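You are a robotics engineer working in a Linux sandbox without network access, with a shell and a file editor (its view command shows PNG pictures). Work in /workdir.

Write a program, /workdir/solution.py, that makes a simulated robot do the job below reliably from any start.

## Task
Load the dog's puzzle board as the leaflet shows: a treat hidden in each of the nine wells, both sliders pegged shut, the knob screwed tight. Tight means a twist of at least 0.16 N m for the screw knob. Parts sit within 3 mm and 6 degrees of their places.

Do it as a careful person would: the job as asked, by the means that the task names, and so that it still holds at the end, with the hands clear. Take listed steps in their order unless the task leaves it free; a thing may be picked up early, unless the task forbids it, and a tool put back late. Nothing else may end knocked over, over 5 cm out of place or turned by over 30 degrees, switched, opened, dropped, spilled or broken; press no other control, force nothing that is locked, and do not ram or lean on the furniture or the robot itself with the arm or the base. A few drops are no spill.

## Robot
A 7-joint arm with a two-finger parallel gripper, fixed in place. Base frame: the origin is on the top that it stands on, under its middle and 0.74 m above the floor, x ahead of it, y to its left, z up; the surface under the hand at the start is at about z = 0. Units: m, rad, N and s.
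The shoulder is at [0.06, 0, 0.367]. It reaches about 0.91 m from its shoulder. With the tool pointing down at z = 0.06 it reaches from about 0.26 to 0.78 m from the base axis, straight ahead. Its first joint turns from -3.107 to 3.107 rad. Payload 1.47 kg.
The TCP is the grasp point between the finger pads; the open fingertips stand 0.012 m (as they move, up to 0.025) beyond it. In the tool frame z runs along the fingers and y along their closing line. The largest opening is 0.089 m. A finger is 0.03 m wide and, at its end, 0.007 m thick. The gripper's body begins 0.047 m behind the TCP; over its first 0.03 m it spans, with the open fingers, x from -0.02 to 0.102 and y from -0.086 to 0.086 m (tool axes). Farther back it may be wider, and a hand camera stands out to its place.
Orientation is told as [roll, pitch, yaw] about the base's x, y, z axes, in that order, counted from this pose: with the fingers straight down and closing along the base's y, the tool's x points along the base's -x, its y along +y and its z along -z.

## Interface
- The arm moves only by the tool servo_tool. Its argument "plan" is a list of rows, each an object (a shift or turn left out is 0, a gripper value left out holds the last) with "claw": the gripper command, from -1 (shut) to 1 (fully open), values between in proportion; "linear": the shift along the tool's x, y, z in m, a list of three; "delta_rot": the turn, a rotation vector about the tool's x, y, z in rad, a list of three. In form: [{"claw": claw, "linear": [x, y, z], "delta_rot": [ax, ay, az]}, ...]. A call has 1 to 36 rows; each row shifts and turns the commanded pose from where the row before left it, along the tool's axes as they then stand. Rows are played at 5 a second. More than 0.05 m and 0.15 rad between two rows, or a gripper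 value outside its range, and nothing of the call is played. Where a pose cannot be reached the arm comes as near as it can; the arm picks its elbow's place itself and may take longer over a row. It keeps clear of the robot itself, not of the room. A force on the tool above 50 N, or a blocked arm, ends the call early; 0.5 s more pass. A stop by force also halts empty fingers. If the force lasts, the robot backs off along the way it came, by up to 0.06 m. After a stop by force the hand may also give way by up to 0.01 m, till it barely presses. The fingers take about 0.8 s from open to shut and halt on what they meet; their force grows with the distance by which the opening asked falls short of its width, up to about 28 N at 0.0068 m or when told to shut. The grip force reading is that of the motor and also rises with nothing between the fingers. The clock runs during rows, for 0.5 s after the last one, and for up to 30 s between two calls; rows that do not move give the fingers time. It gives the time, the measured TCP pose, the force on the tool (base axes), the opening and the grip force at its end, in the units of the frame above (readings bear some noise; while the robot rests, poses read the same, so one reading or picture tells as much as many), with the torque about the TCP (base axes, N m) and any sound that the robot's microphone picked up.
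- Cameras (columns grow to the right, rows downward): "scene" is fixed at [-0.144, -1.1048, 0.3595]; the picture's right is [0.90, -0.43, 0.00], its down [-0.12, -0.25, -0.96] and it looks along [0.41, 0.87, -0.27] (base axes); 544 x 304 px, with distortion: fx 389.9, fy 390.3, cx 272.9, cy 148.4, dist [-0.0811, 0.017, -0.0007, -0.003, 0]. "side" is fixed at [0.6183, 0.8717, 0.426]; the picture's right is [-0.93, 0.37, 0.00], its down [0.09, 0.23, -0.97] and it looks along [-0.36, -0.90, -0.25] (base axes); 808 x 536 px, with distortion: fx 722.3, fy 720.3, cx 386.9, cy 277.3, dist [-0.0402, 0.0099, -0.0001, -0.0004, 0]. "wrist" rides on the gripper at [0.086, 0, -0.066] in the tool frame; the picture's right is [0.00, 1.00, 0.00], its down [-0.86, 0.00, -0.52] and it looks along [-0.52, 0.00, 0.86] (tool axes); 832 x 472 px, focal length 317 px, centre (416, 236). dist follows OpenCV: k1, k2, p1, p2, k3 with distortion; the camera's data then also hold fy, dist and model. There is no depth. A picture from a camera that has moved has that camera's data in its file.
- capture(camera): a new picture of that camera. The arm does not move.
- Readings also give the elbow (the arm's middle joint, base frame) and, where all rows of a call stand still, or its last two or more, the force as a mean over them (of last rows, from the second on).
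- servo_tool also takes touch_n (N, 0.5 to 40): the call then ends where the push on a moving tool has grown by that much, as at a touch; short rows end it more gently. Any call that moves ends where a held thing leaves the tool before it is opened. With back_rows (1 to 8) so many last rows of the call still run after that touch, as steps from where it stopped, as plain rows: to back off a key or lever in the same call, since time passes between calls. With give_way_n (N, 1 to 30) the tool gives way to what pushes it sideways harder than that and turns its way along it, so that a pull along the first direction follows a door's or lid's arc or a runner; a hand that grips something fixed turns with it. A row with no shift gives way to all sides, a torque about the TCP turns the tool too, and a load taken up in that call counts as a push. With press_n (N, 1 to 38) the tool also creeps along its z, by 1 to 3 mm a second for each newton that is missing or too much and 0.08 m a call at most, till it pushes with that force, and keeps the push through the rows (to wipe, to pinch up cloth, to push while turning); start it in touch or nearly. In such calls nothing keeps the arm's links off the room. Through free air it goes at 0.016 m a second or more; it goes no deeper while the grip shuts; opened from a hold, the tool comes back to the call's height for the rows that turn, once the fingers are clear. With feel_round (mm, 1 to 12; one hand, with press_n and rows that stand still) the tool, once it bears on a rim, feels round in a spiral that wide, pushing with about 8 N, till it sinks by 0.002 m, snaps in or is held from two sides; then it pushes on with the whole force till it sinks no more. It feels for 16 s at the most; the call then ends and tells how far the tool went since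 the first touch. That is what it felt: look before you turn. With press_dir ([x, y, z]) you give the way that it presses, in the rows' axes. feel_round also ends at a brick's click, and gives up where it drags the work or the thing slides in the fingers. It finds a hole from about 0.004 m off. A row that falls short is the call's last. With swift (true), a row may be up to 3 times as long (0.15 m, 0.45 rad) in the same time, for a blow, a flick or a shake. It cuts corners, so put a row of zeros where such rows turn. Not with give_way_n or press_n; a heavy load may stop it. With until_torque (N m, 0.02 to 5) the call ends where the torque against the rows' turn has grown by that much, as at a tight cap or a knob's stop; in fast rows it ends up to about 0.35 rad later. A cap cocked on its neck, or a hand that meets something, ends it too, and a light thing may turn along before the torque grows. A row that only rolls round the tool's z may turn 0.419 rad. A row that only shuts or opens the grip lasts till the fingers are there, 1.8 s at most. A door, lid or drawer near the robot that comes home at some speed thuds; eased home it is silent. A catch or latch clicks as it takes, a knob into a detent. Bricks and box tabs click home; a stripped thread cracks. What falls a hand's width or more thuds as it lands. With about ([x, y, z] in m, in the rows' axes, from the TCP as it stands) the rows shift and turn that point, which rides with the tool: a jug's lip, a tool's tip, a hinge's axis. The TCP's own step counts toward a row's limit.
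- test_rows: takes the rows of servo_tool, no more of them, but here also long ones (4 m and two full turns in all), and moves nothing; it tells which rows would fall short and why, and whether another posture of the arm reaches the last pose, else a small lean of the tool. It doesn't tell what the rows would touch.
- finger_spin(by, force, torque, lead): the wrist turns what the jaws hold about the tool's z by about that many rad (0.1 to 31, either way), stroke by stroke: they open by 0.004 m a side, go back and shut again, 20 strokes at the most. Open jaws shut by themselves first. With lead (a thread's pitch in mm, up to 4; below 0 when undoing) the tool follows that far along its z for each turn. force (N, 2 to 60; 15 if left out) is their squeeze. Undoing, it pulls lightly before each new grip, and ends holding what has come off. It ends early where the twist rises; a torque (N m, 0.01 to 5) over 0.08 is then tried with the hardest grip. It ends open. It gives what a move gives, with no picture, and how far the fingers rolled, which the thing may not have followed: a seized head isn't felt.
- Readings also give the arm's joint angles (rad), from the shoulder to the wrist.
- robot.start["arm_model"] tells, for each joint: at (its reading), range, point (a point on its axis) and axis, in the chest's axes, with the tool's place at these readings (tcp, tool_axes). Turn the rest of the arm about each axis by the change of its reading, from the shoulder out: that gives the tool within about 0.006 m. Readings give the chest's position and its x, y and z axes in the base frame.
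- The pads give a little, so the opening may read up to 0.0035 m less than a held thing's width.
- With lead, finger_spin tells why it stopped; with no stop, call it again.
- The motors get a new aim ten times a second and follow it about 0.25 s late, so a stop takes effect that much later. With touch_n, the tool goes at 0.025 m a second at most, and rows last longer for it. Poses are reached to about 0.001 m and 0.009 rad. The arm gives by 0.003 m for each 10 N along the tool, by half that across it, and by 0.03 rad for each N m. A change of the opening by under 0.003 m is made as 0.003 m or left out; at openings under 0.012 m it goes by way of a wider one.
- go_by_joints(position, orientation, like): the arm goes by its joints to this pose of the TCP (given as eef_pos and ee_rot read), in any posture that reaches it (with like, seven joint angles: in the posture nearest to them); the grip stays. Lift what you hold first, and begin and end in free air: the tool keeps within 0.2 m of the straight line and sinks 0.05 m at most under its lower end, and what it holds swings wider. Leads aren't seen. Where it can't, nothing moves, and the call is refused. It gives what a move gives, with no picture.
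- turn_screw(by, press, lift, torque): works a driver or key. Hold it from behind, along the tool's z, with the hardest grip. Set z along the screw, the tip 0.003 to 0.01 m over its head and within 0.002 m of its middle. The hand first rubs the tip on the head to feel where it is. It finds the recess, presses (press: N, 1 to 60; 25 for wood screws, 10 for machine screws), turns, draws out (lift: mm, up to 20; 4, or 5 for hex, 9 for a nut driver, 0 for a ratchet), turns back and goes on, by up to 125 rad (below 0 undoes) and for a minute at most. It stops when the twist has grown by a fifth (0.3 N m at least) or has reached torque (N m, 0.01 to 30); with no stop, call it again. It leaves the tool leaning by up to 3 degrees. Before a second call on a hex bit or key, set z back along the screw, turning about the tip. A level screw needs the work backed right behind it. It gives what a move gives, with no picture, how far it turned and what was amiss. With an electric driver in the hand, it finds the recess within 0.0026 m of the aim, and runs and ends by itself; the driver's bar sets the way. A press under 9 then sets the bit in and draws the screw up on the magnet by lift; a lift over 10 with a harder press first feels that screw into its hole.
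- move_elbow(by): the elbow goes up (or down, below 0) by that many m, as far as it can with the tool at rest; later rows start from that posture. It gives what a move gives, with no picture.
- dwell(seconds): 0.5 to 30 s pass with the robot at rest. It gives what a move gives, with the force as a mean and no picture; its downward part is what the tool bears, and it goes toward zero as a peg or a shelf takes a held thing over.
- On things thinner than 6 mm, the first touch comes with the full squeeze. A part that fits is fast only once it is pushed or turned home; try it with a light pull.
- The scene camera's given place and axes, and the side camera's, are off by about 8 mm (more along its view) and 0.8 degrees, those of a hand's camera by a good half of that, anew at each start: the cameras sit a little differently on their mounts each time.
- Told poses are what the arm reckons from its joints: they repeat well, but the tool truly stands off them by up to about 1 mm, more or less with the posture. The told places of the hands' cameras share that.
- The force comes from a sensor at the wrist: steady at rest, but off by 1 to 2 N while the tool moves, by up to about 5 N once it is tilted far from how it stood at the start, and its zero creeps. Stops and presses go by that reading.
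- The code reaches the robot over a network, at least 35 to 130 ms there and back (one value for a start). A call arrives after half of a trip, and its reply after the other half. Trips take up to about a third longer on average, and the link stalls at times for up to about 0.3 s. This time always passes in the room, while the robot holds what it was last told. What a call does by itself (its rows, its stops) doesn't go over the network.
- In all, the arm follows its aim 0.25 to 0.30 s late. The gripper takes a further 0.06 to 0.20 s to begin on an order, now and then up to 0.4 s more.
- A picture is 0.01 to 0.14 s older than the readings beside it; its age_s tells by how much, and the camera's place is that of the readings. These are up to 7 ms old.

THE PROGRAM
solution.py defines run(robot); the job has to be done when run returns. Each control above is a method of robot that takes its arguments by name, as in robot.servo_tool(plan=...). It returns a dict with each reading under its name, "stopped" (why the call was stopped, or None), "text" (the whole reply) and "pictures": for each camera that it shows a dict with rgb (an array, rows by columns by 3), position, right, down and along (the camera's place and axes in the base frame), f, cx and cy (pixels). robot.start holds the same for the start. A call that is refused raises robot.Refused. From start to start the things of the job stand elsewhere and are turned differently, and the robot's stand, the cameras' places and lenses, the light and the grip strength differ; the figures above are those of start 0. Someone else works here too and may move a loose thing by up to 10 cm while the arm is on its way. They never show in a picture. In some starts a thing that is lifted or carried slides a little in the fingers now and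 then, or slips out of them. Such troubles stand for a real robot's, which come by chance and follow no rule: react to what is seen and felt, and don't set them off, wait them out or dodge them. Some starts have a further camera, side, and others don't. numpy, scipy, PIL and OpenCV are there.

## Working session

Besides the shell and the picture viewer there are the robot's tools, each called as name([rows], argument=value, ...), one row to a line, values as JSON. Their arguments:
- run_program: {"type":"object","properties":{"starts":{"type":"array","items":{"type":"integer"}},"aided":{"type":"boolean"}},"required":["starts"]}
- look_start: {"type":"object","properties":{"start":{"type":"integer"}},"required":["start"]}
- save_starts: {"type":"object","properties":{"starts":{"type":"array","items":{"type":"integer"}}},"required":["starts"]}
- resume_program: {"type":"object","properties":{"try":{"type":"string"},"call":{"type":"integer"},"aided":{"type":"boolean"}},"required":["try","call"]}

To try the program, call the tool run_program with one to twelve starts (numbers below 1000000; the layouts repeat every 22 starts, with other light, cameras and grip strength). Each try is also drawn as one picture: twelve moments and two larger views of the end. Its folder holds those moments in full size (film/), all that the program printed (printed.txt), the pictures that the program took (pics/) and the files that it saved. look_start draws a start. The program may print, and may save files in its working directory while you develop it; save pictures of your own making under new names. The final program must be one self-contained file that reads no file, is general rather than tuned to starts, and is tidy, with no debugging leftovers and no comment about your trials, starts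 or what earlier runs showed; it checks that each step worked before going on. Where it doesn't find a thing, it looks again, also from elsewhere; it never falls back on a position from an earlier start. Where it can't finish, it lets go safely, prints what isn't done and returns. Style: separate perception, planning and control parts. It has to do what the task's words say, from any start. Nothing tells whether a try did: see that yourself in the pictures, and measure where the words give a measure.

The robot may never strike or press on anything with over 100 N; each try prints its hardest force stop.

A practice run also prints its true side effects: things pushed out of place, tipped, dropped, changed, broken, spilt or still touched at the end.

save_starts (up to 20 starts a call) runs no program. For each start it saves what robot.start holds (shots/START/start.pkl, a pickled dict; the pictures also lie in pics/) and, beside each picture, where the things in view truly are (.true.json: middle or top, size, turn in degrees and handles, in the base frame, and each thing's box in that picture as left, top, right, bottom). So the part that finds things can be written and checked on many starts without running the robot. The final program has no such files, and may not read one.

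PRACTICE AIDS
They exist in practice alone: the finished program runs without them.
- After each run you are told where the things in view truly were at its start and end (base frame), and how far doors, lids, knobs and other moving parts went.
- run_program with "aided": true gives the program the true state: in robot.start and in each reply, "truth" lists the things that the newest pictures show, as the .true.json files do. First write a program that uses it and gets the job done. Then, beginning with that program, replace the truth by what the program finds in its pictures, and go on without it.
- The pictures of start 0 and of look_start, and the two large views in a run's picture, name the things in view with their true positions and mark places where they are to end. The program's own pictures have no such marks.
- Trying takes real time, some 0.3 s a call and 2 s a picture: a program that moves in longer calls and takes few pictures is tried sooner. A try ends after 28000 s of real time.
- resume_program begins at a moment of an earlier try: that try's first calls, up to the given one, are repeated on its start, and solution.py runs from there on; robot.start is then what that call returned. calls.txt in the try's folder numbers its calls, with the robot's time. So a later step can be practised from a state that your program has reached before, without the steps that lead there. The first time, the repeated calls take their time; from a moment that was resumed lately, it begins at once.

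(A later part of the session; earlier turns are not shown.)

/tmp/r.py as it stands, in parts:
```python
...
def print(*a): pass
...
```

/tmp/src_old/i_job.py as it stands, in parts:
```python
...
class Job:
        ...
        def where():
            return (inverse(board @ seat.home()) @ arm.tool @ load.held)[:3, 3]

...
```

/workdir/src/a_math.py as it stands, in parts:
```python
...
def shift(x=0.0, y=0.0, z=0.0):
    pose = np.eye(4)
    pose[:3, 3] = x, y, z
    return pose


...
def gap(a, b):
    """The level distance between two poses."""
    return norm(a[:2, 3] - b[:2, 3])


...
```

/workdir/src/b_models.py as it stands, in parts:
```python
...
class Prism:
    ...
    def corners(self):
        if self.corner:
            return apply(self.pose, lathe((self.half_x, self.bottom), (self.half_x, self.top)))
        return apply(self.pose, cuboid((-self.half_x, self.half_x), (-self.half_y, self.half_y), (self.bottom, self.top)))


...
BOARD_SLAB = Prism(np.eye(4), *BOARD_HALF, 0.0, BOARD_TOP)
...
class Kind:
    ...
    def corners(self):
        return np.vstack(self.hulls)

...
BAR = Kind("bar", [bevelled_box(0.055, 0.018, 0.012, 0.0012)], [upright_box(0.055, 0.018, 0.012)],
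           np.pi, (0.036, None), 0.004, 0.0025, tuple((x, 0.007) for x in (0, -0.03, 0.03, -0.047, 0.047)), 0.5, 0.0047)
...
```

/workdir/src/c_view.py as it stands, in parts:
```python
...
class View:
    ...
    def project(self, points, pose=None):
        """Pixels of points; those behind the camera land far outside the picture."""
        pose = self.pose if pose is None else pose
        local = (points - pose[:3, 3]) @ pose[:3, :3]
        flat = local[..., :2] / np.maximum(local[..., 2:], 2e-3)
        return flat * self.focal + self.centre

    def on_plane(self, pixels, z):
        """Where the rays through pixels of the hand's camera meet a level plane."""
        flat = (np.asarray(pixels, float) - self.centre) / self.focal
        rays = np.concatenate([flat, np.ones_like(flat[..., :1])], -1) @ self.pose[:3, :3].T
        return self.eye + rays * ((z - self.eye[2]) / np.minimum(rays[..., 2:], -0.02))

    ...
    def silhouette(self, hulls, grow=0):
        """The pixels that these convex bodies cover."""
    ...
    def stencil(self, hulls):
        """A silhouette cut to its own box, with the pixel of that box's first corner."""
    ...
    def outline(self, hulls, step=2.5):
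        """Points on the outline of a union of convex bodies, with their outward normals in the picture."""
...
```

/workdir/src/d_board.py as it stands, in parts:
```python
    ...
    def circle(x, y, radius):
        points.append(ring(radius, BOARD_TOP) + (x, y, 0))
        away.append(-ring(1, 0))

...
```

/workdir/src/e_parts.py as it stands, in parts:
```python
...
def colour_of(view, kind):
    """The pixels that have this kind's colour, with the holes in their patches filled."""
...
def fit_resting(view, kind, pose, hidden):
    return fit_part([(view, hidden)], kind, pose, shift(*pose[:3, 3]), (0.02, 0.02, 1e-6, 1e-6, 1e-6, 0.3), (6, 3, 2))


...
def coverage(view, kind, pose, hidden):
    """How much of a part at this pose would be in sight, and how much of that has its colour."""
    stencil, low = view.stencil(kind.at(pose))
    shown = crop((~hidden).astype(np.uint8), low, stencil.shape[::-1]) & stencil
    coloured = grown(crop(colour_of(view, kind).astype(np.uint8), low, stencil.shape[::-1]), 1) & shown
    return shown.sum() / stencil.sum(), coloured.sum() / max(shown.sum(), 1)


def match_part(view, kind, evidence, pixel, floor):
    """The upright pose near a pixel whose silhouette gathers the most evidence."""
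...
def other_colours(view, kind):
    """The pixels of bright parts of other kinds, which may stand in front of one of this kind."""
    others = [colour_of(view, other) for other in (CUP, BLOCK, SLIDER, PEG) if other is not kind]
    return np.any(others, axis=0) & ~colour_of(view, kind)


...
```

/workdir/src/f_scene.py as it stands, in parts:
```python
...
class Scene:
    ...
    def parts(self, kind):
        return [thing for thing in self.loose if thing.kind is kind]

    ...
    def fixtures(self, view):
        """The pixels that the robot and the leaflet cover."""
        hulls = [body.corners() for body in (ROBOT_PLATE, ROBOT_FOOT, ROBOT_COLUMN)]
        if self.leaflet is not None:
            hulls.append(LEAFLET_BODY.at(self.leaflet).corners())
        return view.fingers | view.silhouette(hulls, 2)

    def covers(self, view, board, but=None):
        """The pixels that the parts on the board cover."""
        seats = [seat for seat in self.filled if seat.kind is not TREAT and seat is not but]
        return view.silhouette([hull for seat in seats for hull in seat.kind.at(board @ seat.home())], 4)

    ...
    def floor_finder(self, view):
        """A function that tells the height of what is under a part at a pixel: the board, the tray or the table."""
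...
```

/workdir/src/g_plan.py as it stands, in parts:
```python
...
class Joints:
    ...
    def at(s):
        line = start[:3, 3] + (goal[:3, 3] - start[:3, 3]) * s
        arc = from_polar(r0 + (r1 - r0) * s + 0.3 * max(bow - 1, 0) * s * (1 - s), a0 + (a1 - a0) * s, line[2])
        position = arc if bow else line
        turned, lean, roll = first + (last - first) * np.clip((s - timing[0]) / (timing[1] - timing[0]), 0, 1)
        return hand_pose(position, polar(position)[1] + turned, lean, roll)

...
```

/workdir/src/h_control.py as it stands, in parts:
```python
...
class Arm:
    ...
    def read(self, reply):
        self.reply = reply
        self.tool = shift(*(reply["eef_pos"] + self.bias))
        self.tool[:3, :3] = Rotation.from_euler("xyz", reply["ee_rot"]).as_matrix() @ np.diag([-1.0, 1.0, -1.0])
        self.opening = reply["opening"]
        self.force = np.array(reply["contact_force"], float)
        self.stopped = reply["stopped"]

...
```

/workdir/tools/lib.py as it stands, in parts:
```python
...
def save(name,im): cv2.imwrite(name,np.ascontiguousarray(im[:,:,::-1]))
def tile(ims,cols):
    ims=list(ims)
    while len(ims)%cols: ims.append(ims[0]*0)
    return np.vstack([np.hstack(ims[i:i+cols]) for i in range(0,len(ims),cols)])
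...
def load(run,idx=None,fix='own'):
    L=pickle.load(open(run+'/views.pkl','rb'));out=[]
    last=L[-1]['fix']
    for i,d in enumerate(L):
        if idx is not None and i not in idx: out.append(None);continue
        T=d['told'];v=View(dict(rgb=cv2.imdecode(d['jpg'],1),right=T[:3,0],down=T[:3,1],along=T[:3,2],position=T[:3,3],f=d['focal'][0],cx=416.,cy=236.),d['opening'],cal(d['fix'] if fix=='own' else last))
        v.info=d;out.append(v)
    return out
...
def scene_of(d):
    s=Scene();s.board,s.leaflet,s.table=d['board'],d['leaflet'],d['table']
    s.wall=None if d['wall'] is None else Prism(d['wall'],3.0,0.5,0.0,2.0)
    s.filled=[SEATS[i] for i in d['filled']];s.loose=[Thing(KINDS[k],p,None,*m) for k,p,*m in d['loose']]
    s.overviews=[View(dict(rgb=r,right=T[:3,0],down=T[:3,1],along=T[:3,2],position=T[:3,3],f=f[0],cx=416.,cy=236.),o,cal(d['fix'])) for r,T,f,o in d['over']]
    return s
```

```bash
cd /workdir && cat tools/lib.py tools/pic.py /tmp/h.py; for r in 111 117 115 124 127; do echo == $r; grep -n -A6 -B3 "bar wasn't" runs/020_start$r/log.txt | cut -c1-200 | head -40; done
```

```text
import glob,pickle,json,sys,time
for f in sorted(glob.glob('/workdir/src/*.py')): exec(compile(open(f).read(),f,'exec'))
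np.set_printoptions(suppress=True,linewidth=200)
def save(name,im): cv2.imwrite(name,np.ascontiguousarray(im[:,:,::-1]))
def tile(ims,cols):
    ims=list(ims)
    while len(ims)%cols: ims.append(ims[0]*0)
    return np.vstack([np.hstack(ims[i:i+cols]) for i in range(0,len(ims),cols)])
def zoom(view,box,k,pts=(),cols=((0,255,0),(255,0,255),(0,0,255))):
    x0,y0=int(box[0]),int(box[1]);x1,y1=x0+int(round(box[2]-box[0])),y0+int(round(box[3]-box[1]))
    pad=cv2.copyMakeBorder(view.rgb,300,300,300,300,cv2.BORDER_CONSTANT)
    im=cv2.resize(pad[y0+300:y1+300,x0+300:x1+300],None,fx=k,fy=k,interpolation=cv2.INTER_CUBIC)
    for P,c in zip(pts,cols):
        for u in P: cv2.circle(im,tuple(int(round(a)) for a in np.clip((u-(x0,y0)+.5)*k-.5,-9999,9999)),1,c,-1)
    return im
def load(run,idx=None,fix='own'):
    L=pickle.load(open(run+'/views.pkl','rb'));out=[]
    last=L[-1]['fix']
    for i,d in enumerate(L):
        if idx is not None and i not in idx: out.append(None);continue
        T=d['told'];v=View(dict(rgb=cv2.imdecode(d['jpg'],1),right=T[:3,0],down=T[:3,1],along=T[:3,2],position=T[:3,3],f=d['focal'][0],cx=416.,cy=236.),d['opening'],cal(d['fix'] if fix=='own' else last))
        v.info=d;out.append(v)
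    return out
def cal(f): return None if f is None else Calibration(*f) if isinstance(f,tuple) else Calibration(f,np.ones(3))
def scene_of(d):
    s=Scene();s.board,s.leaflet,s.table=d['board'],d['leaflet'],d['table']
    s.wall=None if d['wall'] is None else Prism(d['wall'],3.0,0.5,0.0,2.0)
    s.filled=[SEATS[i] for i in d['filled']];s.loose=[Thing(KINDS[k],p,None,*m) for k,p,*m in d['loose']]
    s.overviews=[View(dict(rgb=r,right=T[:3,0],down=T[:3,1],along=T[:3,2],position=T[:3,3],f=f[0],cx=416.,cy=236.),o,cal(d['fix'])) for r,T,f,o in d['over']]
    return s
# pic.py run cols scale idx[:x0,y0,x1,y1] ...
exec(open('/workdir/tools/lib.py').read())
run,cols,k='/workdir/runs/'+sys.argv[1].split('/')[-1],int(sys.argv[2]),float(sys.argv[3])
A=[a.split(':') for a in sys.argv[4:]];V=load(run,[int(a[0]) for a in A]);ims=[];box=(0,0,832,472)
for a in A:
    if len(a)>1: box=eval(a[1])
    z=zoom(V[int(a[0])],box,k).copy();cv2.putText(z,a[0],(3,18),0,.6,(255,0,0),2);ims.append(z)
save('/tmp/a.png',tile(ims,cols))
exec(open('tools/lib.py').read())
import re
def tool_at(run,n):
    for l in open(f'runs/{run}/trace.txt'):
        if l.startswith(f'{n} '):
            p=json.loads(re.search(r'eef_pos: (\[[^]]*\])',l)[1]); r=json.loads(re.search(r'ee_rot: (\[[^]]*\])',l)[1])
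            T=shift(*p);T[:3,:3]=Rotation.from_euler('xyz',r).as_matrix()@np.diag([-1.,1,-1]);return T
for run,n in (('017_start10',158),('017_start6',189)):
    S=pickle.load(open(f'runs/{run}/states.pkl','rb'));d=S[n];s=scene_of(d)
    kind,held,op=KINDS[d['load'][0]],*d['load'][1:]
    seat=next(x for x in SEATS if x not in s.filled)
    ob=s.obstacles()
    c=giving_costs(seat,s.board,inverse(held),op,ob)
    print(run,seat.name,np.round(c,1), list(seat.turns()))
    yaw=best_turn(seat,s.board,held,op,ob)
    print(yaw)
    if yaw is None: continue
    start=tool_at(run,n)
    goal=s.board@seat.entry(0)@turn(z=yaw)@shift(z=max(seat.rim,RAIL_TOP)+0.014)@inverse(held)
    balls=np.vstack([hand_balls(op),load_balls(kind,held)])
    print(goal[:3,3],swivel(goal),swivel(start),reach_strain(np.array([start,goal])),np.sort(clearances(np.array([start,goal]),balls,ob).min(1))[:5])
    print(len(list(routes(start,goal,balls,ob))))
    for h in (0,0.02,0.05,0.1,0.2,0.3):
        a=raised(start,h); g=clearances(a[None],balls,ob)[:,0]; b=raised(goal,h); g2=clearances(b[None],balls,ob)[:,0]
        print(h,reach_strain(np.array([a,b])).round(2),g.argmin(),g.min().round(4),g2.argmin(),g2.min().round(4))
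== 111
99-[292 p44]   down [-0.469  0.062 -0.19 ] False [0.3 0.4 4. ]
100-[295 p45]    seat peg [0.83 1.   1.   0.4  0.  ]
101-[295 p45] fill ('bar', 0.0)
102:[304 p47] Setback: the bar wasn't seen where it had been.
103-[304 p47] fill ('bar', 0.0)
104:[310 p49] Setback: the bar wasn't seen where it had been.
105-[310 p49] fill ('bar', 0.0)
106-[313 p49] Setback: no way to a bar.
107-[313 p49] fill ('bar', 0.0)
108-[316 p49] Setback: no way to a bar.
109-[316 p49] fill ('bar', 0.0)
110-[319 p49] Setback: no way to a bar.
== 117
121-[342 p62]    held bar 1.0 [ 0.764 -0.1    0.617] [ 0.208  0.048 -0.21 ]
122-[344 p62]   set down [ 0.702 -0.5    0.   ] 0 lean 0.7820039999183954 0.2820507570130658
123-[346 p62] fill ('bar', 0.0)
124:[352 p64] Setback: the bar wasn't seen where it had been.
125-[352 p64] fill ('bar', 0.0)
126-[372 p69]    seat bar [0.   0.1  0.09 0.   0.  ]
127-[378 p71]    seat bar [0.   0.19 0.08 0.   0.  ]
128-[381 p72]    seat bar [0.24 1.   0.03 2.25 0.  ]
129-[384 p73]    seat bar [0. 0. 0. 0. 0.]
130-[390 p75]    seat bar [0.17 1.   0.08 2.72 2.94]
== 115
105-[307 p46]   down [0.851 0.075 0.081] False [-0.2  0.5  1.6]
106-[310 p47]    seat peg [0.82 0.99 0.99 0.3  0.  ]
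107-[310 p47] fill ('bar', 0.0)
108:[319 p49] Setback: the bar wasn't seen where it had been.
109-[319 p49] fill ('bar', 0.0)
110-[322 p50]   take [ 0.399  0.307 -0.   ] off 0.6 0 swivel/lean 0.35 -0.15 [0.799, 0.522, -0.044, 2.131, -0.045, 0.632, -0.293]
111-[325 p50]   gripped 0.036 27.9 [ 0.268 -0.291 -0.258]
112-[329 p51]    held bar 0.89 [-0.058 -0.051  0.238] [-0.003  0.077 -0.011]
113-[329 p51]   aim [ 0.266  0.064 -0.   ] -94.2 swivel 1.17 [0.524, -0.215, -0.213, 3.07, -0.511, 0.384, -0.693]
114-[333 p51]   down [-0.99  -0.173 -0.153] True [-0.6  0.1  2.2]
== 124
100-[263 p45]   down [ 0.634  0.652 -0.303] False [-0.4 -0.7  0.7]
101-[266 p46]    seat peg [0.88 1.   1.   0.52 0.  ]
102-[266 p46] fill ('bar', 0.0)
103:[274 p48] Setback: the bar wasn't seen where it had been.
104-[274 p48] fill ('bar', 0.0)
105-[279 p49]   take [ 0.073 -0.197 -0.   ] off 0.4 0 swivel/lean -2.14 0.3 [-0.937, 0.019, -0.452, 2.979, -0.616, 0.396, 2.826]
106-[282 p49]   gripped 0.036 27.4 [-0.017  0.113  0.274]
107-[288 p50]    held bar 0.92 [ 0.06  -0.132 -0.181] [-0.03   0.08   0.089]
108-[288 p50]   aim [ 0.381 -0.284 -0.   ] -1.93 swivel -2.46 [-0.461, 0.449, -0.194, 2.138, -0.12, 0.815, 2.628]
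109-[292 p50]   down [-0.249 -0.622  0.177] False [-0.6  1.1  2.7]
== 127
98-[307 p44]   down [ 0.162  0.006 -0.219] False [-0.6  0.7 -0.1]
99-[310 p45]    seat peg [0.88 1.   1.   0.38 0.  ]
100-[310 p45] fill ('bar', 0.0)
101:[319 p47] Setback: the bar wasn't seen where it had been.
102-[319 p47] fill ('bar', 0.0)
103-[322 p48]   take [ 0.361  0.215 -0.   ] off 0.1 0 swivel/lean 1.15 -0.15 [0.688, 0.314, -0.035, 2.527, -0.342, 0.384, -0.803]
104-[325 p48]   gripped 0.036 26.4 [-0.296  0.071 -0.435]
105-[331 p49]    held bar 0.93 [-0.084 -0.245  0.377] [ 0.034 -0.087  0.243]
106-[331 p49]   aim [ 0.252 -0.075 -0.   ] -84.4 swivel -1.08 [-0.239, -0.253, -0.262, 3.107, 0.173, 0.367, 0.819]
107-[333 p49]   down [-0.557 -0.222 -0.224] True [-1.   0.1  2. ]
```

```bash
cd /workdir && cat > /tmp/m.py <<'E'
exec(open('/workdir/tools/lib.py').read())
ims=[]
for run,idx in (('111',(46,47,48,49)),('117',(63,64)),('115',(48,49)),('124',(47,48)),('127',(46,47))):
    V=load('runs/020_start'+run,idx)
    for i in idx:
        v=V[i]; s=scene_of(v.info['state']); im=v.rgb.copy()
        for t in s.parts(BAR):
            for p in v.project(v.outline(BAR.at(t.pose))[0]): cv2.circle(im,tuple(int(a) for a in np.clip(p,-999,1999)),1,(0,255,0),-1)
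        cv2.putText(im,f'{run} {i}',(3,28),0,1,(255,0,0),2)
        ims.append(cv2.resize(im,None,fx=.6,fy=.6,interpolation=cv2.INTER_AREA))
save('/tmp/a.png',tile(ims,4))
E
python3 /tmp/m.py
```

```text
(no output)
```

View /tmp/a.png

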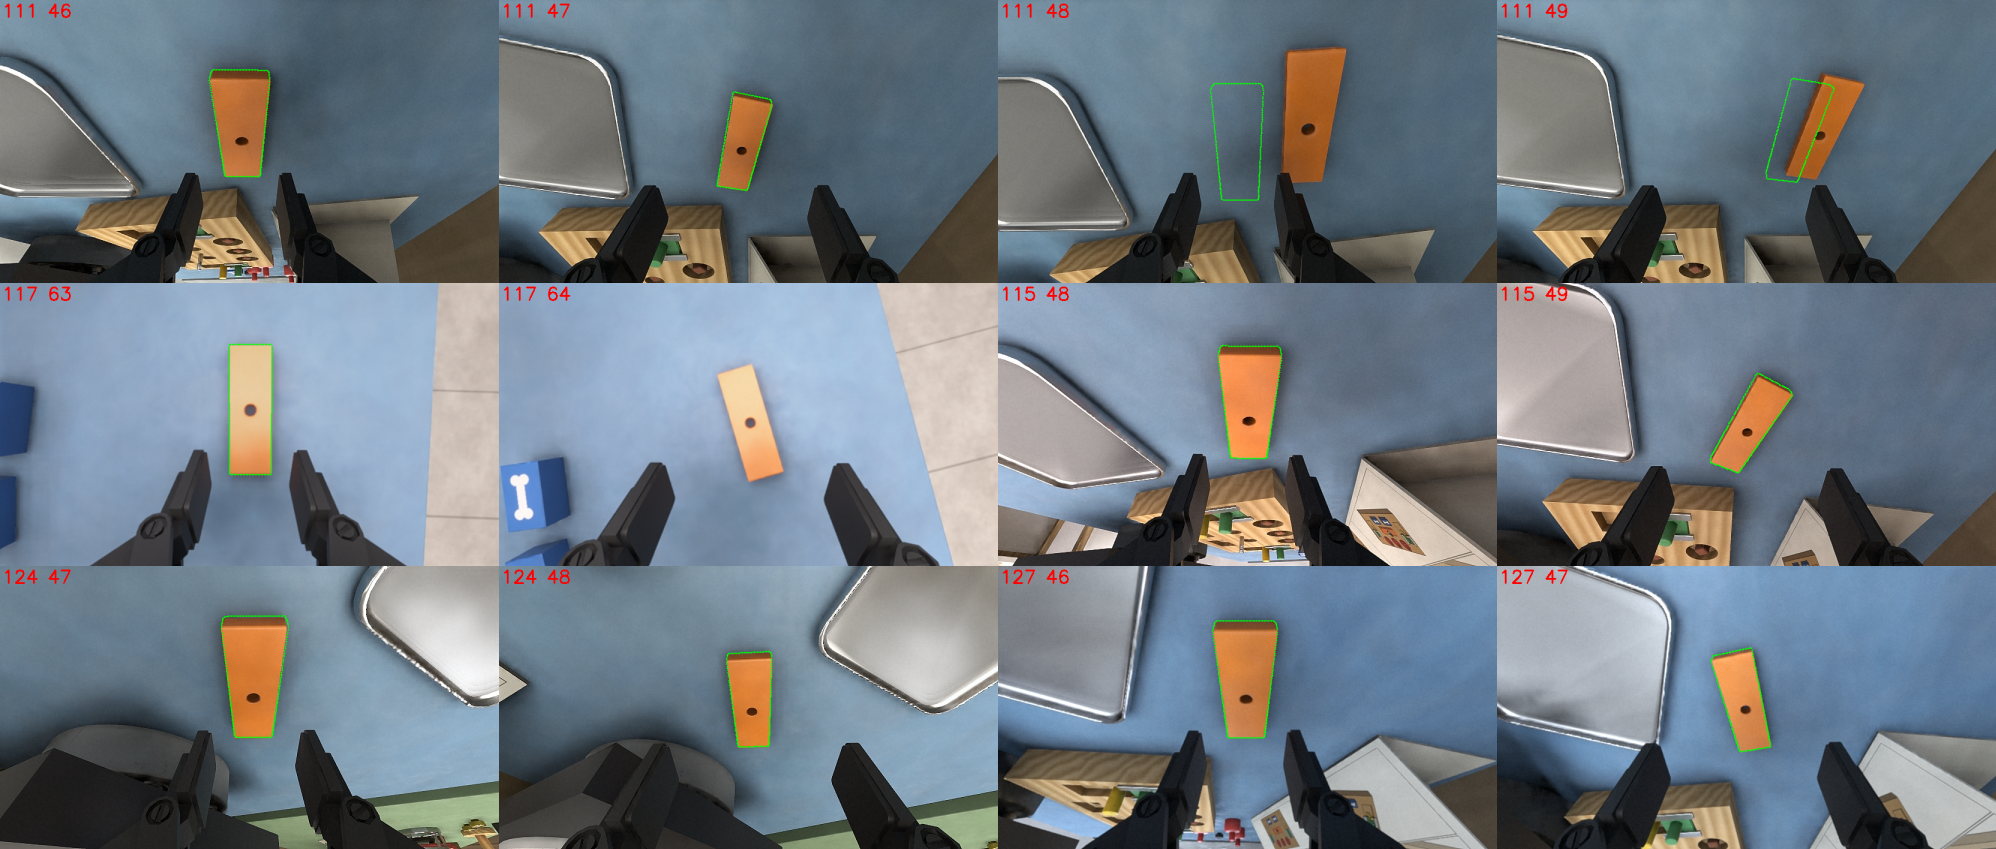

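```bash
cd /workdir && cat > /tmp/m2.py <<'E'
exec(open('/workdir/tools/lib.py').read())
ims=[]
for run,idx in (('111',(46,48)),('117',(63,64)),('115',(48,)),('124',(47,)),('127',(46,))):
    V=load('runs/020_start'+run,idx)
    for i in idx:
        view=V[i]; s=scene_of(view.info['state']); kind=BAR
        hidden=s.fixtures(view)
        hidden = hidden | s.covers(view, s.board) | view.silhouette([BOARD_SLAB.at(s.board).corners()], 1)
        floor_at=s.floor_finder(view)
        left= colour_of(view, kind) & ~hidden
        im=view.rgb.copy(); im[hidden]//=2; im[left]=(255,0,255)
        hidden = hidden | other_colours(view, kind)
        evidence = np.where(left, 1.0, np.where(hidden, -0.05, -1.0)).astype(np.float32)
        count, labels, stats, _ = cv2.connectedComponentsWithStats(left.astype(np.uint8))
        for label in 1 + np.flatnonzero(stats[1:, cv2.CC_STAT_AREA] > 300):
            patch = labels == label
            depth = cv2.distanceTransform(patch.astype(np.uint8), cv2.DIST_L2, 3)
            pixel = np.array(cv2.minMaxLoc(depth)[3], float)
            floor = floor_at(pixel, kind)
            area = view.stencil(kind.at(shift(*view.on_plane(pixel, floor))))[0].sum()
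            m=match_part(view, kind, evidence, pixel, floor)
            pose, agreement = fit_resting(view, kind, m, hidden)
            print(run,i,pixel,floor,area,patch.sum(),agreement,coverage(view, kind, pose, hidden),[round(gap(t.pose,m)*1e3,1) for t in s.parts(BAR)])
            for p in view.project(view.outline(BAR.at(m))[0]): cv2.circle(im,tuple(int(a) for a in np.clip(p,-999,1999)),1,(0,255,0),-1)
        t=s.parts(BAR)
        if t:
            print('   from old',fit_resting(view,BAR,t[0].pose,hidden)[1], coverage(view,BAR,t[0].pose,hidden))
            sil=view.silhouette(BAR.at(t[0].pose),-4)
            print('   hsv',[np.percentile(c[sil],[2,25,50,75,98]).round(2).tolist() for c in (view.hue,view.sat,view.val)])
        ims.append(cv2.resize(im,None,fx=.6,fy=.6,interpolation=cv2.INTER_AREA))
save('/tmp/a.png',tile(ims,4))
E
python3 /tmp/m2.py
```

```text
111 46 [401. 164.] 0.0 23929 14142 0.09205020920502092 (np.float64(1.0), np.float64(0.8517699115044248)) [10.6]
   from old 0.9880952380952381 (np.float64(1.0), np.float64(0.9871282433439469))
   hsv [[21.94, 22.98, 23.46, 24.03, 24.89], [0.63, 0.66, 0.68, 0.7, 0.76], [97.26, 177.95, 185.3, 194.41, 204.24]]
111 48 [526. 128.] 0.0 27255 17956 0.7454545454545455 (np.float64(0.9776896125309151), np.float64(0.9758102766798419)) [59.3]
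   from old 0.0 (np.float64(1.0), np.float64(0.0))
   hsv [[210.71, 212.14, 212.87, 213.62, 215.24], [0.29, 0.31, 0.32, 0.33, 0.34], [93.44, 109.22, 118.3, 129.93, 142.85]]
117 63 [428. 295.] 0.0 15443 2969 0.0 (np.float64(0.0), np.float64(0.0)) [152.3]
   from old 0.9855072463768116 (np.float64(1.0), np.float64(0.20655007949125595))
   hsv [[24.41, 28.67, 34.29, 36.03, 37.06], [0.33, 0.35, 0.38, 0.5, 0.66], [163.65, 233.54, 234.73, 236.04, 237.52]]
117 64 [442. 300.] 0.0 11879 2325 0.0 (np.float64(0.6803921568627451), np.float64(0.27797790585975024)) []
115 48 [419. 153.] 0.0 27553 15431 0.46511627906976744 (np.float64(0.9958681033784331), np.float64(0.9170191994793362)) [24.1]
   from old 0.9541984732824428 (np.float64(1.0), np.float64(0.9886603048704921))
   hsv [[21.74, 23.38, 23.88, 24.46, 27.09], [0.63, 0.65, 0.66, 0.67, 0.75], [108.75, 228.82, 235.53, 243.35, 246.59]]
124 47 [422. 137.] 0.0 32870 17327 0.02631578947368421 (np.float64(0.9979069393012397), np.float64(0.7725879315908357)) [26.8]
   from old 0.9345454545454546 (np.float64(1.0), np.float64(0.9619996714669002))
   hsv [[21.56, 24.86, 25.16, 25.46, 26.0], [0.63, 0.73, 0.75, 0.76, 0.79], [121.77, 213.78, 218.67, 226.29, 239.13]]
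127 46 [413. 142.] 0.0 28763 16139 0.021551724137931036 (np.float64(0.9777618877368609), np.float64(0.7025010969723563)) [16.4]
   from old 0.9440298507462687 (np.float64(1.0), np.float64(0.977502483492082))
   hsv [[21.92, 23.83, 24.46, 24.99, 25.76], [0.63, 0.68, 0.71, 0.73, 0.75], [120.85, 208.66, 215.8, 224.61, 238.73]]
```

View /tmp/a.png

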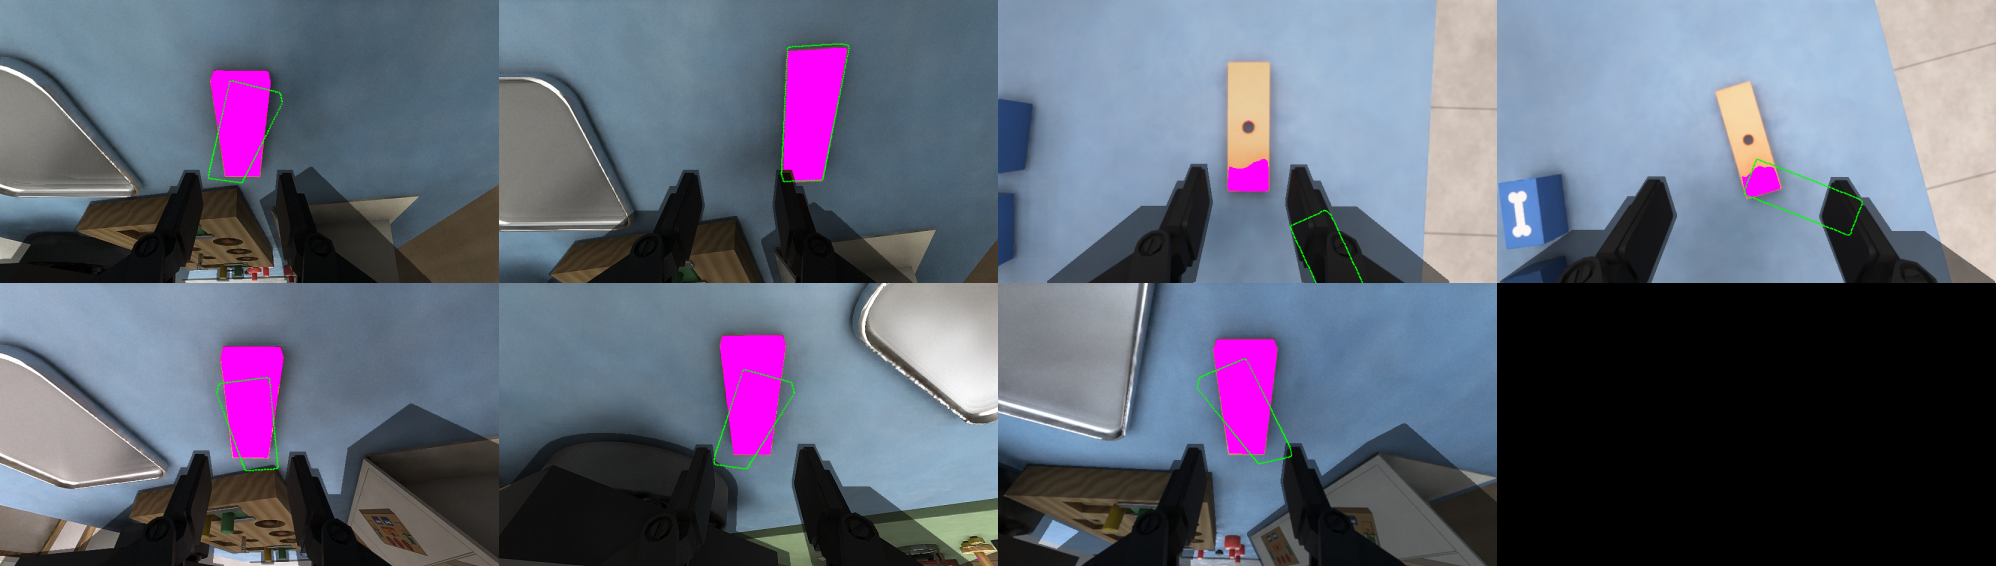

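```bash
cd /workdir && sed -n 108,135p runs/020_start117/log.txt | cut -c1-220; echo; sed -n 104,140p runs/020_start124/log.txt | cut -c1-220; echo; sed -n 55,100p runs/020_start110/log.txt | cut -c1-200
```

```text
[296 p57] fill ('peg', 0.126)
[300 p58]   take [ 0.749 -0.457 -0.   ] off 3.0 0 swivel/lean 0.35 0.61 [-0.651, 1.25, 0.07, 0.92, 0.38, 0.436, -0.702]
[303 p58]   gripped 0.0156 27.6 [ 0.522 -0.525  0.368]
[310 p59]    held peg 0.94 [-0.251 -0.001  0.01 ] [-0.245  0.163  0.404]
[310 p59]   aim [ 0.349 -0.311 -0.001] -4.13 swivel 2.44 [-0.768, 0.909, -0.066, 1.311, 0.36, 1.464, -2.721]
[312 p59]   down [-0.078 -0.36  16.188] True [0.1 0.9 0.3]
[313 p59]   down [ 0.222 -0.46   1.688] False [-1.   1.7  4.2]
[314 p59]   down [ 0.422 -0.56   1.688] False [-2.7  2.9 11. ]
[315 p59]   down [ 0.622 -0.56   1.588] False [-4.8  4.6 17.4]
[318 p60]    seat peg [0.86 1.   0.98 0.19 0.  ]
[318 p60] fill ('bar', 0.0)
[325 p61]   take [ 0.06 -0.16 -0.  ] off 1.5 1 swivel/lean -2.3 0.79 [-0.791, 0.909, 0.079, 2.072, 2.721, -0.962, -0.012]
[328 p61]   gripped 0.036 27.8 [0.549 0.344 0.105]
[342 p62]    held bar 1.0 [ 0.764 -0.1    0.617] [ 0.208  0.048 -0.21 ]
[344 p62]   set down [ 0.702 -0.5    0.   ] 0 lean 0.7820039999183954 0.2820507570130658
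[346 p62] fill ('bar', 0.0)
[352 p64] Setback: the bar wasn't seen where it had been.
[352 p64] fill ('bar', 0.0)
[372 p69]    seat bar [0.   0.1  0.09 0.   0.  ]
[378 p71]    seat bar [0.   0.19 0.08 0.   0.  ]
[381 p72]    seat bar [0.24 1.   0.03 2.25 0.  ]
[384 p73]    seat bar [0. 0. 0. 0. 0.]
[390 p75]    seat bar [0.17 1.   0.08 2.72 2.94]
[395 p76]    seat bar [0.   0.38 0.05 0.   0.  ]
[398 p77]    seat bar [0.15 1.   0.06 0.69 0.  ]
[403 p78]    seat bar [0.   0.57 0.1  0.   0.  ]
[410 p80]    seat bar [0.   0.13 0.08 0.   0.  ]
[420 p82]    seat bar [0.   0.17 0.05 0.   0.  ]

[274 p48] fill ('bar', 0.0)
[279 p49]   take [ 0.073 -0.197 -0.   ] off 0.4 0 swivel/lean -2.14 0.3 [-0.937, 0.019, -0.452, 2.979, -0.616, 0.396, 2.826]
[282 p49]   gripped 0.036 27.4 [-0.017  0.113  0.274]
[288 p50]    held bar 0.92 [ 0.06  -0.132 -0.181] [-0.03   0.08   0.089]
[288 p50]   aim [ 0.381 -0.284 -0.   ] -1.93 swivel -2.46 [-0.461, 0.449, -0.194, 2.138, -0.12, 0.815, 2.628]
[292 p50]   down [-0.249 -0.622  0.177] False [-0.6  1.1  2.7]
[295 p51]    seat bar [0.85 1.   1.   0.87 0.22]
[295 p51] fill ('knob', 0.0)
[298 p52]   take [ 0.829 -0.315  0.   ] off 0.8 0 swivel/lean -0.28 0.78 [-0.422, 1.358, 0.037, 0.876, -0.99, 0.243, 1.127]
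[301 p52]   gripped 0.0296 27.5 [ 0.111 -0.553 -0.048]
[316 p53]    held knob 1.0 [-0.173 -0.037  0.199] [ 0.023 -0.028 -0.034]
[318 p53]   set down [ 0.821 -0.201  0.   ] 0 lean 0.7860009999999411 0.4770176613668464
[320 p53] fill ('knob', 0.0)
[326 p54]   take [ 0.821 -0.201  0.   ] off 0.3 0 swivel/lean -0.08 0.52 [-0.063, 1.22, -0.284, 1.101, 0.45, 0.347, -0.14]
[329 p54]   gripped 0.0296 27.8 [-0.7   -0.666 -0.146]
[333 p55]    held knob 0.93 [ 0.109 -0.008  0.13 ] [-0.001 -0.024 -0.038]
[335 p55]   set down [ 0.821 -0.17  -0.   ] 1 lean 0.532000874304994 -0.2430887210404034
[337 p55] fill ('knob', 0.0)
[340 p56]   take [ 0.821 -0.171  0.   ] off 0.9 0 swivel/lean -0.01 0.53 [-0.073, 1.178, -0.201, 1.164, 0.414, 0.302, -0.243]
[343 p56]   gripped 0.0296 28.4 [-0.451  0.261  1.003]
[347 p57]    held knob 0.96 [-0.173  0.013  0.054] [-0.017  0.063  0.115]
[349 p57]   set down [ 0.82  -0.171  0.   ] 0 lean 0.5250008674242357 0.2674955561525888
[351 p57] fill ('knob', 0.0)
[354 p58]   take [ 0.82 -0.17  0.  ] off 0.7 0 swivel/lean 0.01 0.52 [-0.089, 1.175, -0.183, 1.162, 0.387, 0.312, -0.241]
[357 p58]   gripped 0.0296 28.1 [ 0.699 -0.481 -0.28 ]
[361 p59]    held knob 0.99 [ 0.271 -0.021  0.14 ] [-0.003 -0.017 -0.026]
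[363 p59]   set down [ 0.821 -0.171 -0.   ] 0 lean 0.5240008664273594 -0.3590171577489906
[365 p59] fill ('knob', 0.0)
[368 p60]   take [ 0.821 -0.171  0.   ] off 0.4 0 swivel/lean -0.0 0.52 [-0.089, 1.173, -0.18, 1.171, 0.368, 0.297, -0.218]
[371 p60]   gripped 0.0296 28.1 [0.205 0.754 0.555]
[375 p61]    held knob 0.87 [ 0.17   0.053 -0.082] [-0.015  0.073  0.128]
[377 p61]   set down [ 0.821 -0.17  -0.001] 0 lean 0.5290008713770025 -1.0217187201251519
[379 p61] fill ('knob', 0.0)
[382 p62]   take [ 0.819 -0.17   0.   ] off 1.3 0 swivel/lean -0.0 0.52 [-0.098, 1.166, -0.166, 1.175, 0.351, 0.3, -0.208]
[385 p62]   gripped 0.0296 27.7 [ 0.344  0.177 -0.065]
[389 p63]    held knob 0.94 [0.068 0.016 0.079] [-0.018  0.056  0.104]
[391 p63]   set down [ 0.821 -0.17  -0.   ] 0 lean 0.5250008674242356 -0.27233337380947603

[164 p27] fill ('treat under a cup', -0.064)
[170 p28]   take [0.213 0.03  0.004] off 1.7 25 swivel/lean -0.07 -0.3 [0.227, -0.084, -0.035, 3.051, 0.023, 0.476, 0.045]
[170 p28] Setback: the treat lies otherwise than it seemed.
[170 p28] fill ('treat under a cup', -0.064)
[173 p29]   take [0.213 0.031 0.004] off 0.5 1 swivel/lean -0.48 -0.3 [0.195, -0.108, -0.099, 3.079, 0.257, 0.454, 0.155]
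[176 p29]   gripped 0.0152 21.7 [0.384 0.435 0.82 ]
[182 p30]    held treat 0.72 [0.002 0.025 0.117] [-0.106 -0.007 -0.341]
[182 p30]   aim [ 0.225 -0.237  0.   ] -94.37 swivel 0.04 [-0.438, 0.216, -0.187, 2.588, 0.056, 0.639, -0.075]
[184 p30]   down [ 0.41   0.042 -0.555] False
[187 p31]    well 1.91 0.0
[187 p31] fill ('treat under a cup', 0.0)
[193 p32]   take [0.189 0.091 0.004] off 3.4 19 swivel/lean 0.25 -0.3 [0.641, -0.087, 0.049, 3.058, -0.131, 0.464, -0.084]
[193 p32] Setback: the treat lies otherwise than it seemed.
[193 p32] fill ('treat under a cup', 0.0)
[196 p33]   take [0.188 0.092 0.004] off 0.9 1 swivel/lean -0.91 -0.3 [0.557, -0.126, -0.094, 3.105, 0.504, 0.424, 0.311]
[199 p33]   gripped 0.0152 21.5 [ 0.503 -0.035 -0.766]
[206 p34]    held treat 0.7 [ 1.163 -0.012  0.361] [0.017 0.051 0.162]
[206 p34]   aim [ 0.225 -0.237 -0.   ] -94.39 swivel -0.05 [-0.667, 0.307, -0.136, 2.445, 0.091, 0.691, -0.023]
[208 p34]   down [-0.465 -0.454 -0.243] False
[211 p35]    well 1.95 0.0
[211 p35] fill ('treat under a cup', 0.064)
[219 p36]   take [0.171 0.048 0.004] off 0.4 2 swivel/lean -0.78 -0.3 [1.072, -0.546, -1.489, 3.159, -1.0, 0.632, 1.065]
[222 p36]   gripped 0.0152 21.9 [ 0.223 -0.546  0.18 ]
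[235 p37]    held treat 0.52 [-0.025 -0.002  0.025] [0.002 0.007 0.024]
[235 p37]   aim [ 0.225 -0.237  0.   ] -94.41 swivel 0.07 [0.92, -1.702, -1.593, 2.149, -1.468, 1.829, 0.827]
[237 p37]   down [-0.132  1.17   0.679] False
[240 p38]    well 1.88 0.0
[249 p38] fill ('slider', -0.126)
[253 p39]   take [ 0.143 -0.451 -0.   ] off 1.4 0 swivel/lean 0.18 -0.15 [-1.19, 0.503, -0.192, 2.122, 0.105, 0.675, -0.241]
[256 p39]   gripped 0.016 22.1 [-0.098 -0.154  0.259]
[259 p39] Setback: the slider slipped out of the fingers.
[259 p39] fill ('slider', -0.126)
[262 p40]    seat slider [0. 0. 0. 0. 0.]
[262 p40]    seat slider [0.  0.6 0.  0.  0. ]
[273 p43]    stray slider [ 0.148 -0.467  0.   ] tilt 0 [0.98 0.94 1.92]
[273 p43] fill ('slider', -0.126)
[276 p44]   take [ 0.18  -0.522 -0.   ] off 1.3 0 swivel/lean -0.27 -0.15 [-1.29, 0.677, -0.073, 1.792, 0.112, 0.822, 0.178]
[279 p44]   gripped 0.016 22.1 [ 0.499 -0.217  0.257]
[285 p45]    held slider 0.96 [-0.275  0.123  0.43 ] [ 0.023 -0.102  0.655]
[285 p45]   aim [ 0.226 -0.237  0.   ] -94.37 swivel 0.55 [-0.541, -0.227, -0.073, 3.115, -0.237, 0.394, -0.309]
[287 p45]   down [0.41  0.519 0.056] True [-0.4 -0.8  0.3]
[287 p45]   slide 55.6 [-0.4 -0.8  0.3]
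[288 p45]   slide 1.0 [-0.4  0.8  0.2]
[291 p46]    seat slider [0.95 0.78 1.   3.52 0.21]
[294 p47]    seat slider [1.   0.76 1.   3.73 0.03]
[298 p48]    seat slider [0.73 0.75 1.   3.78 1.74]
```

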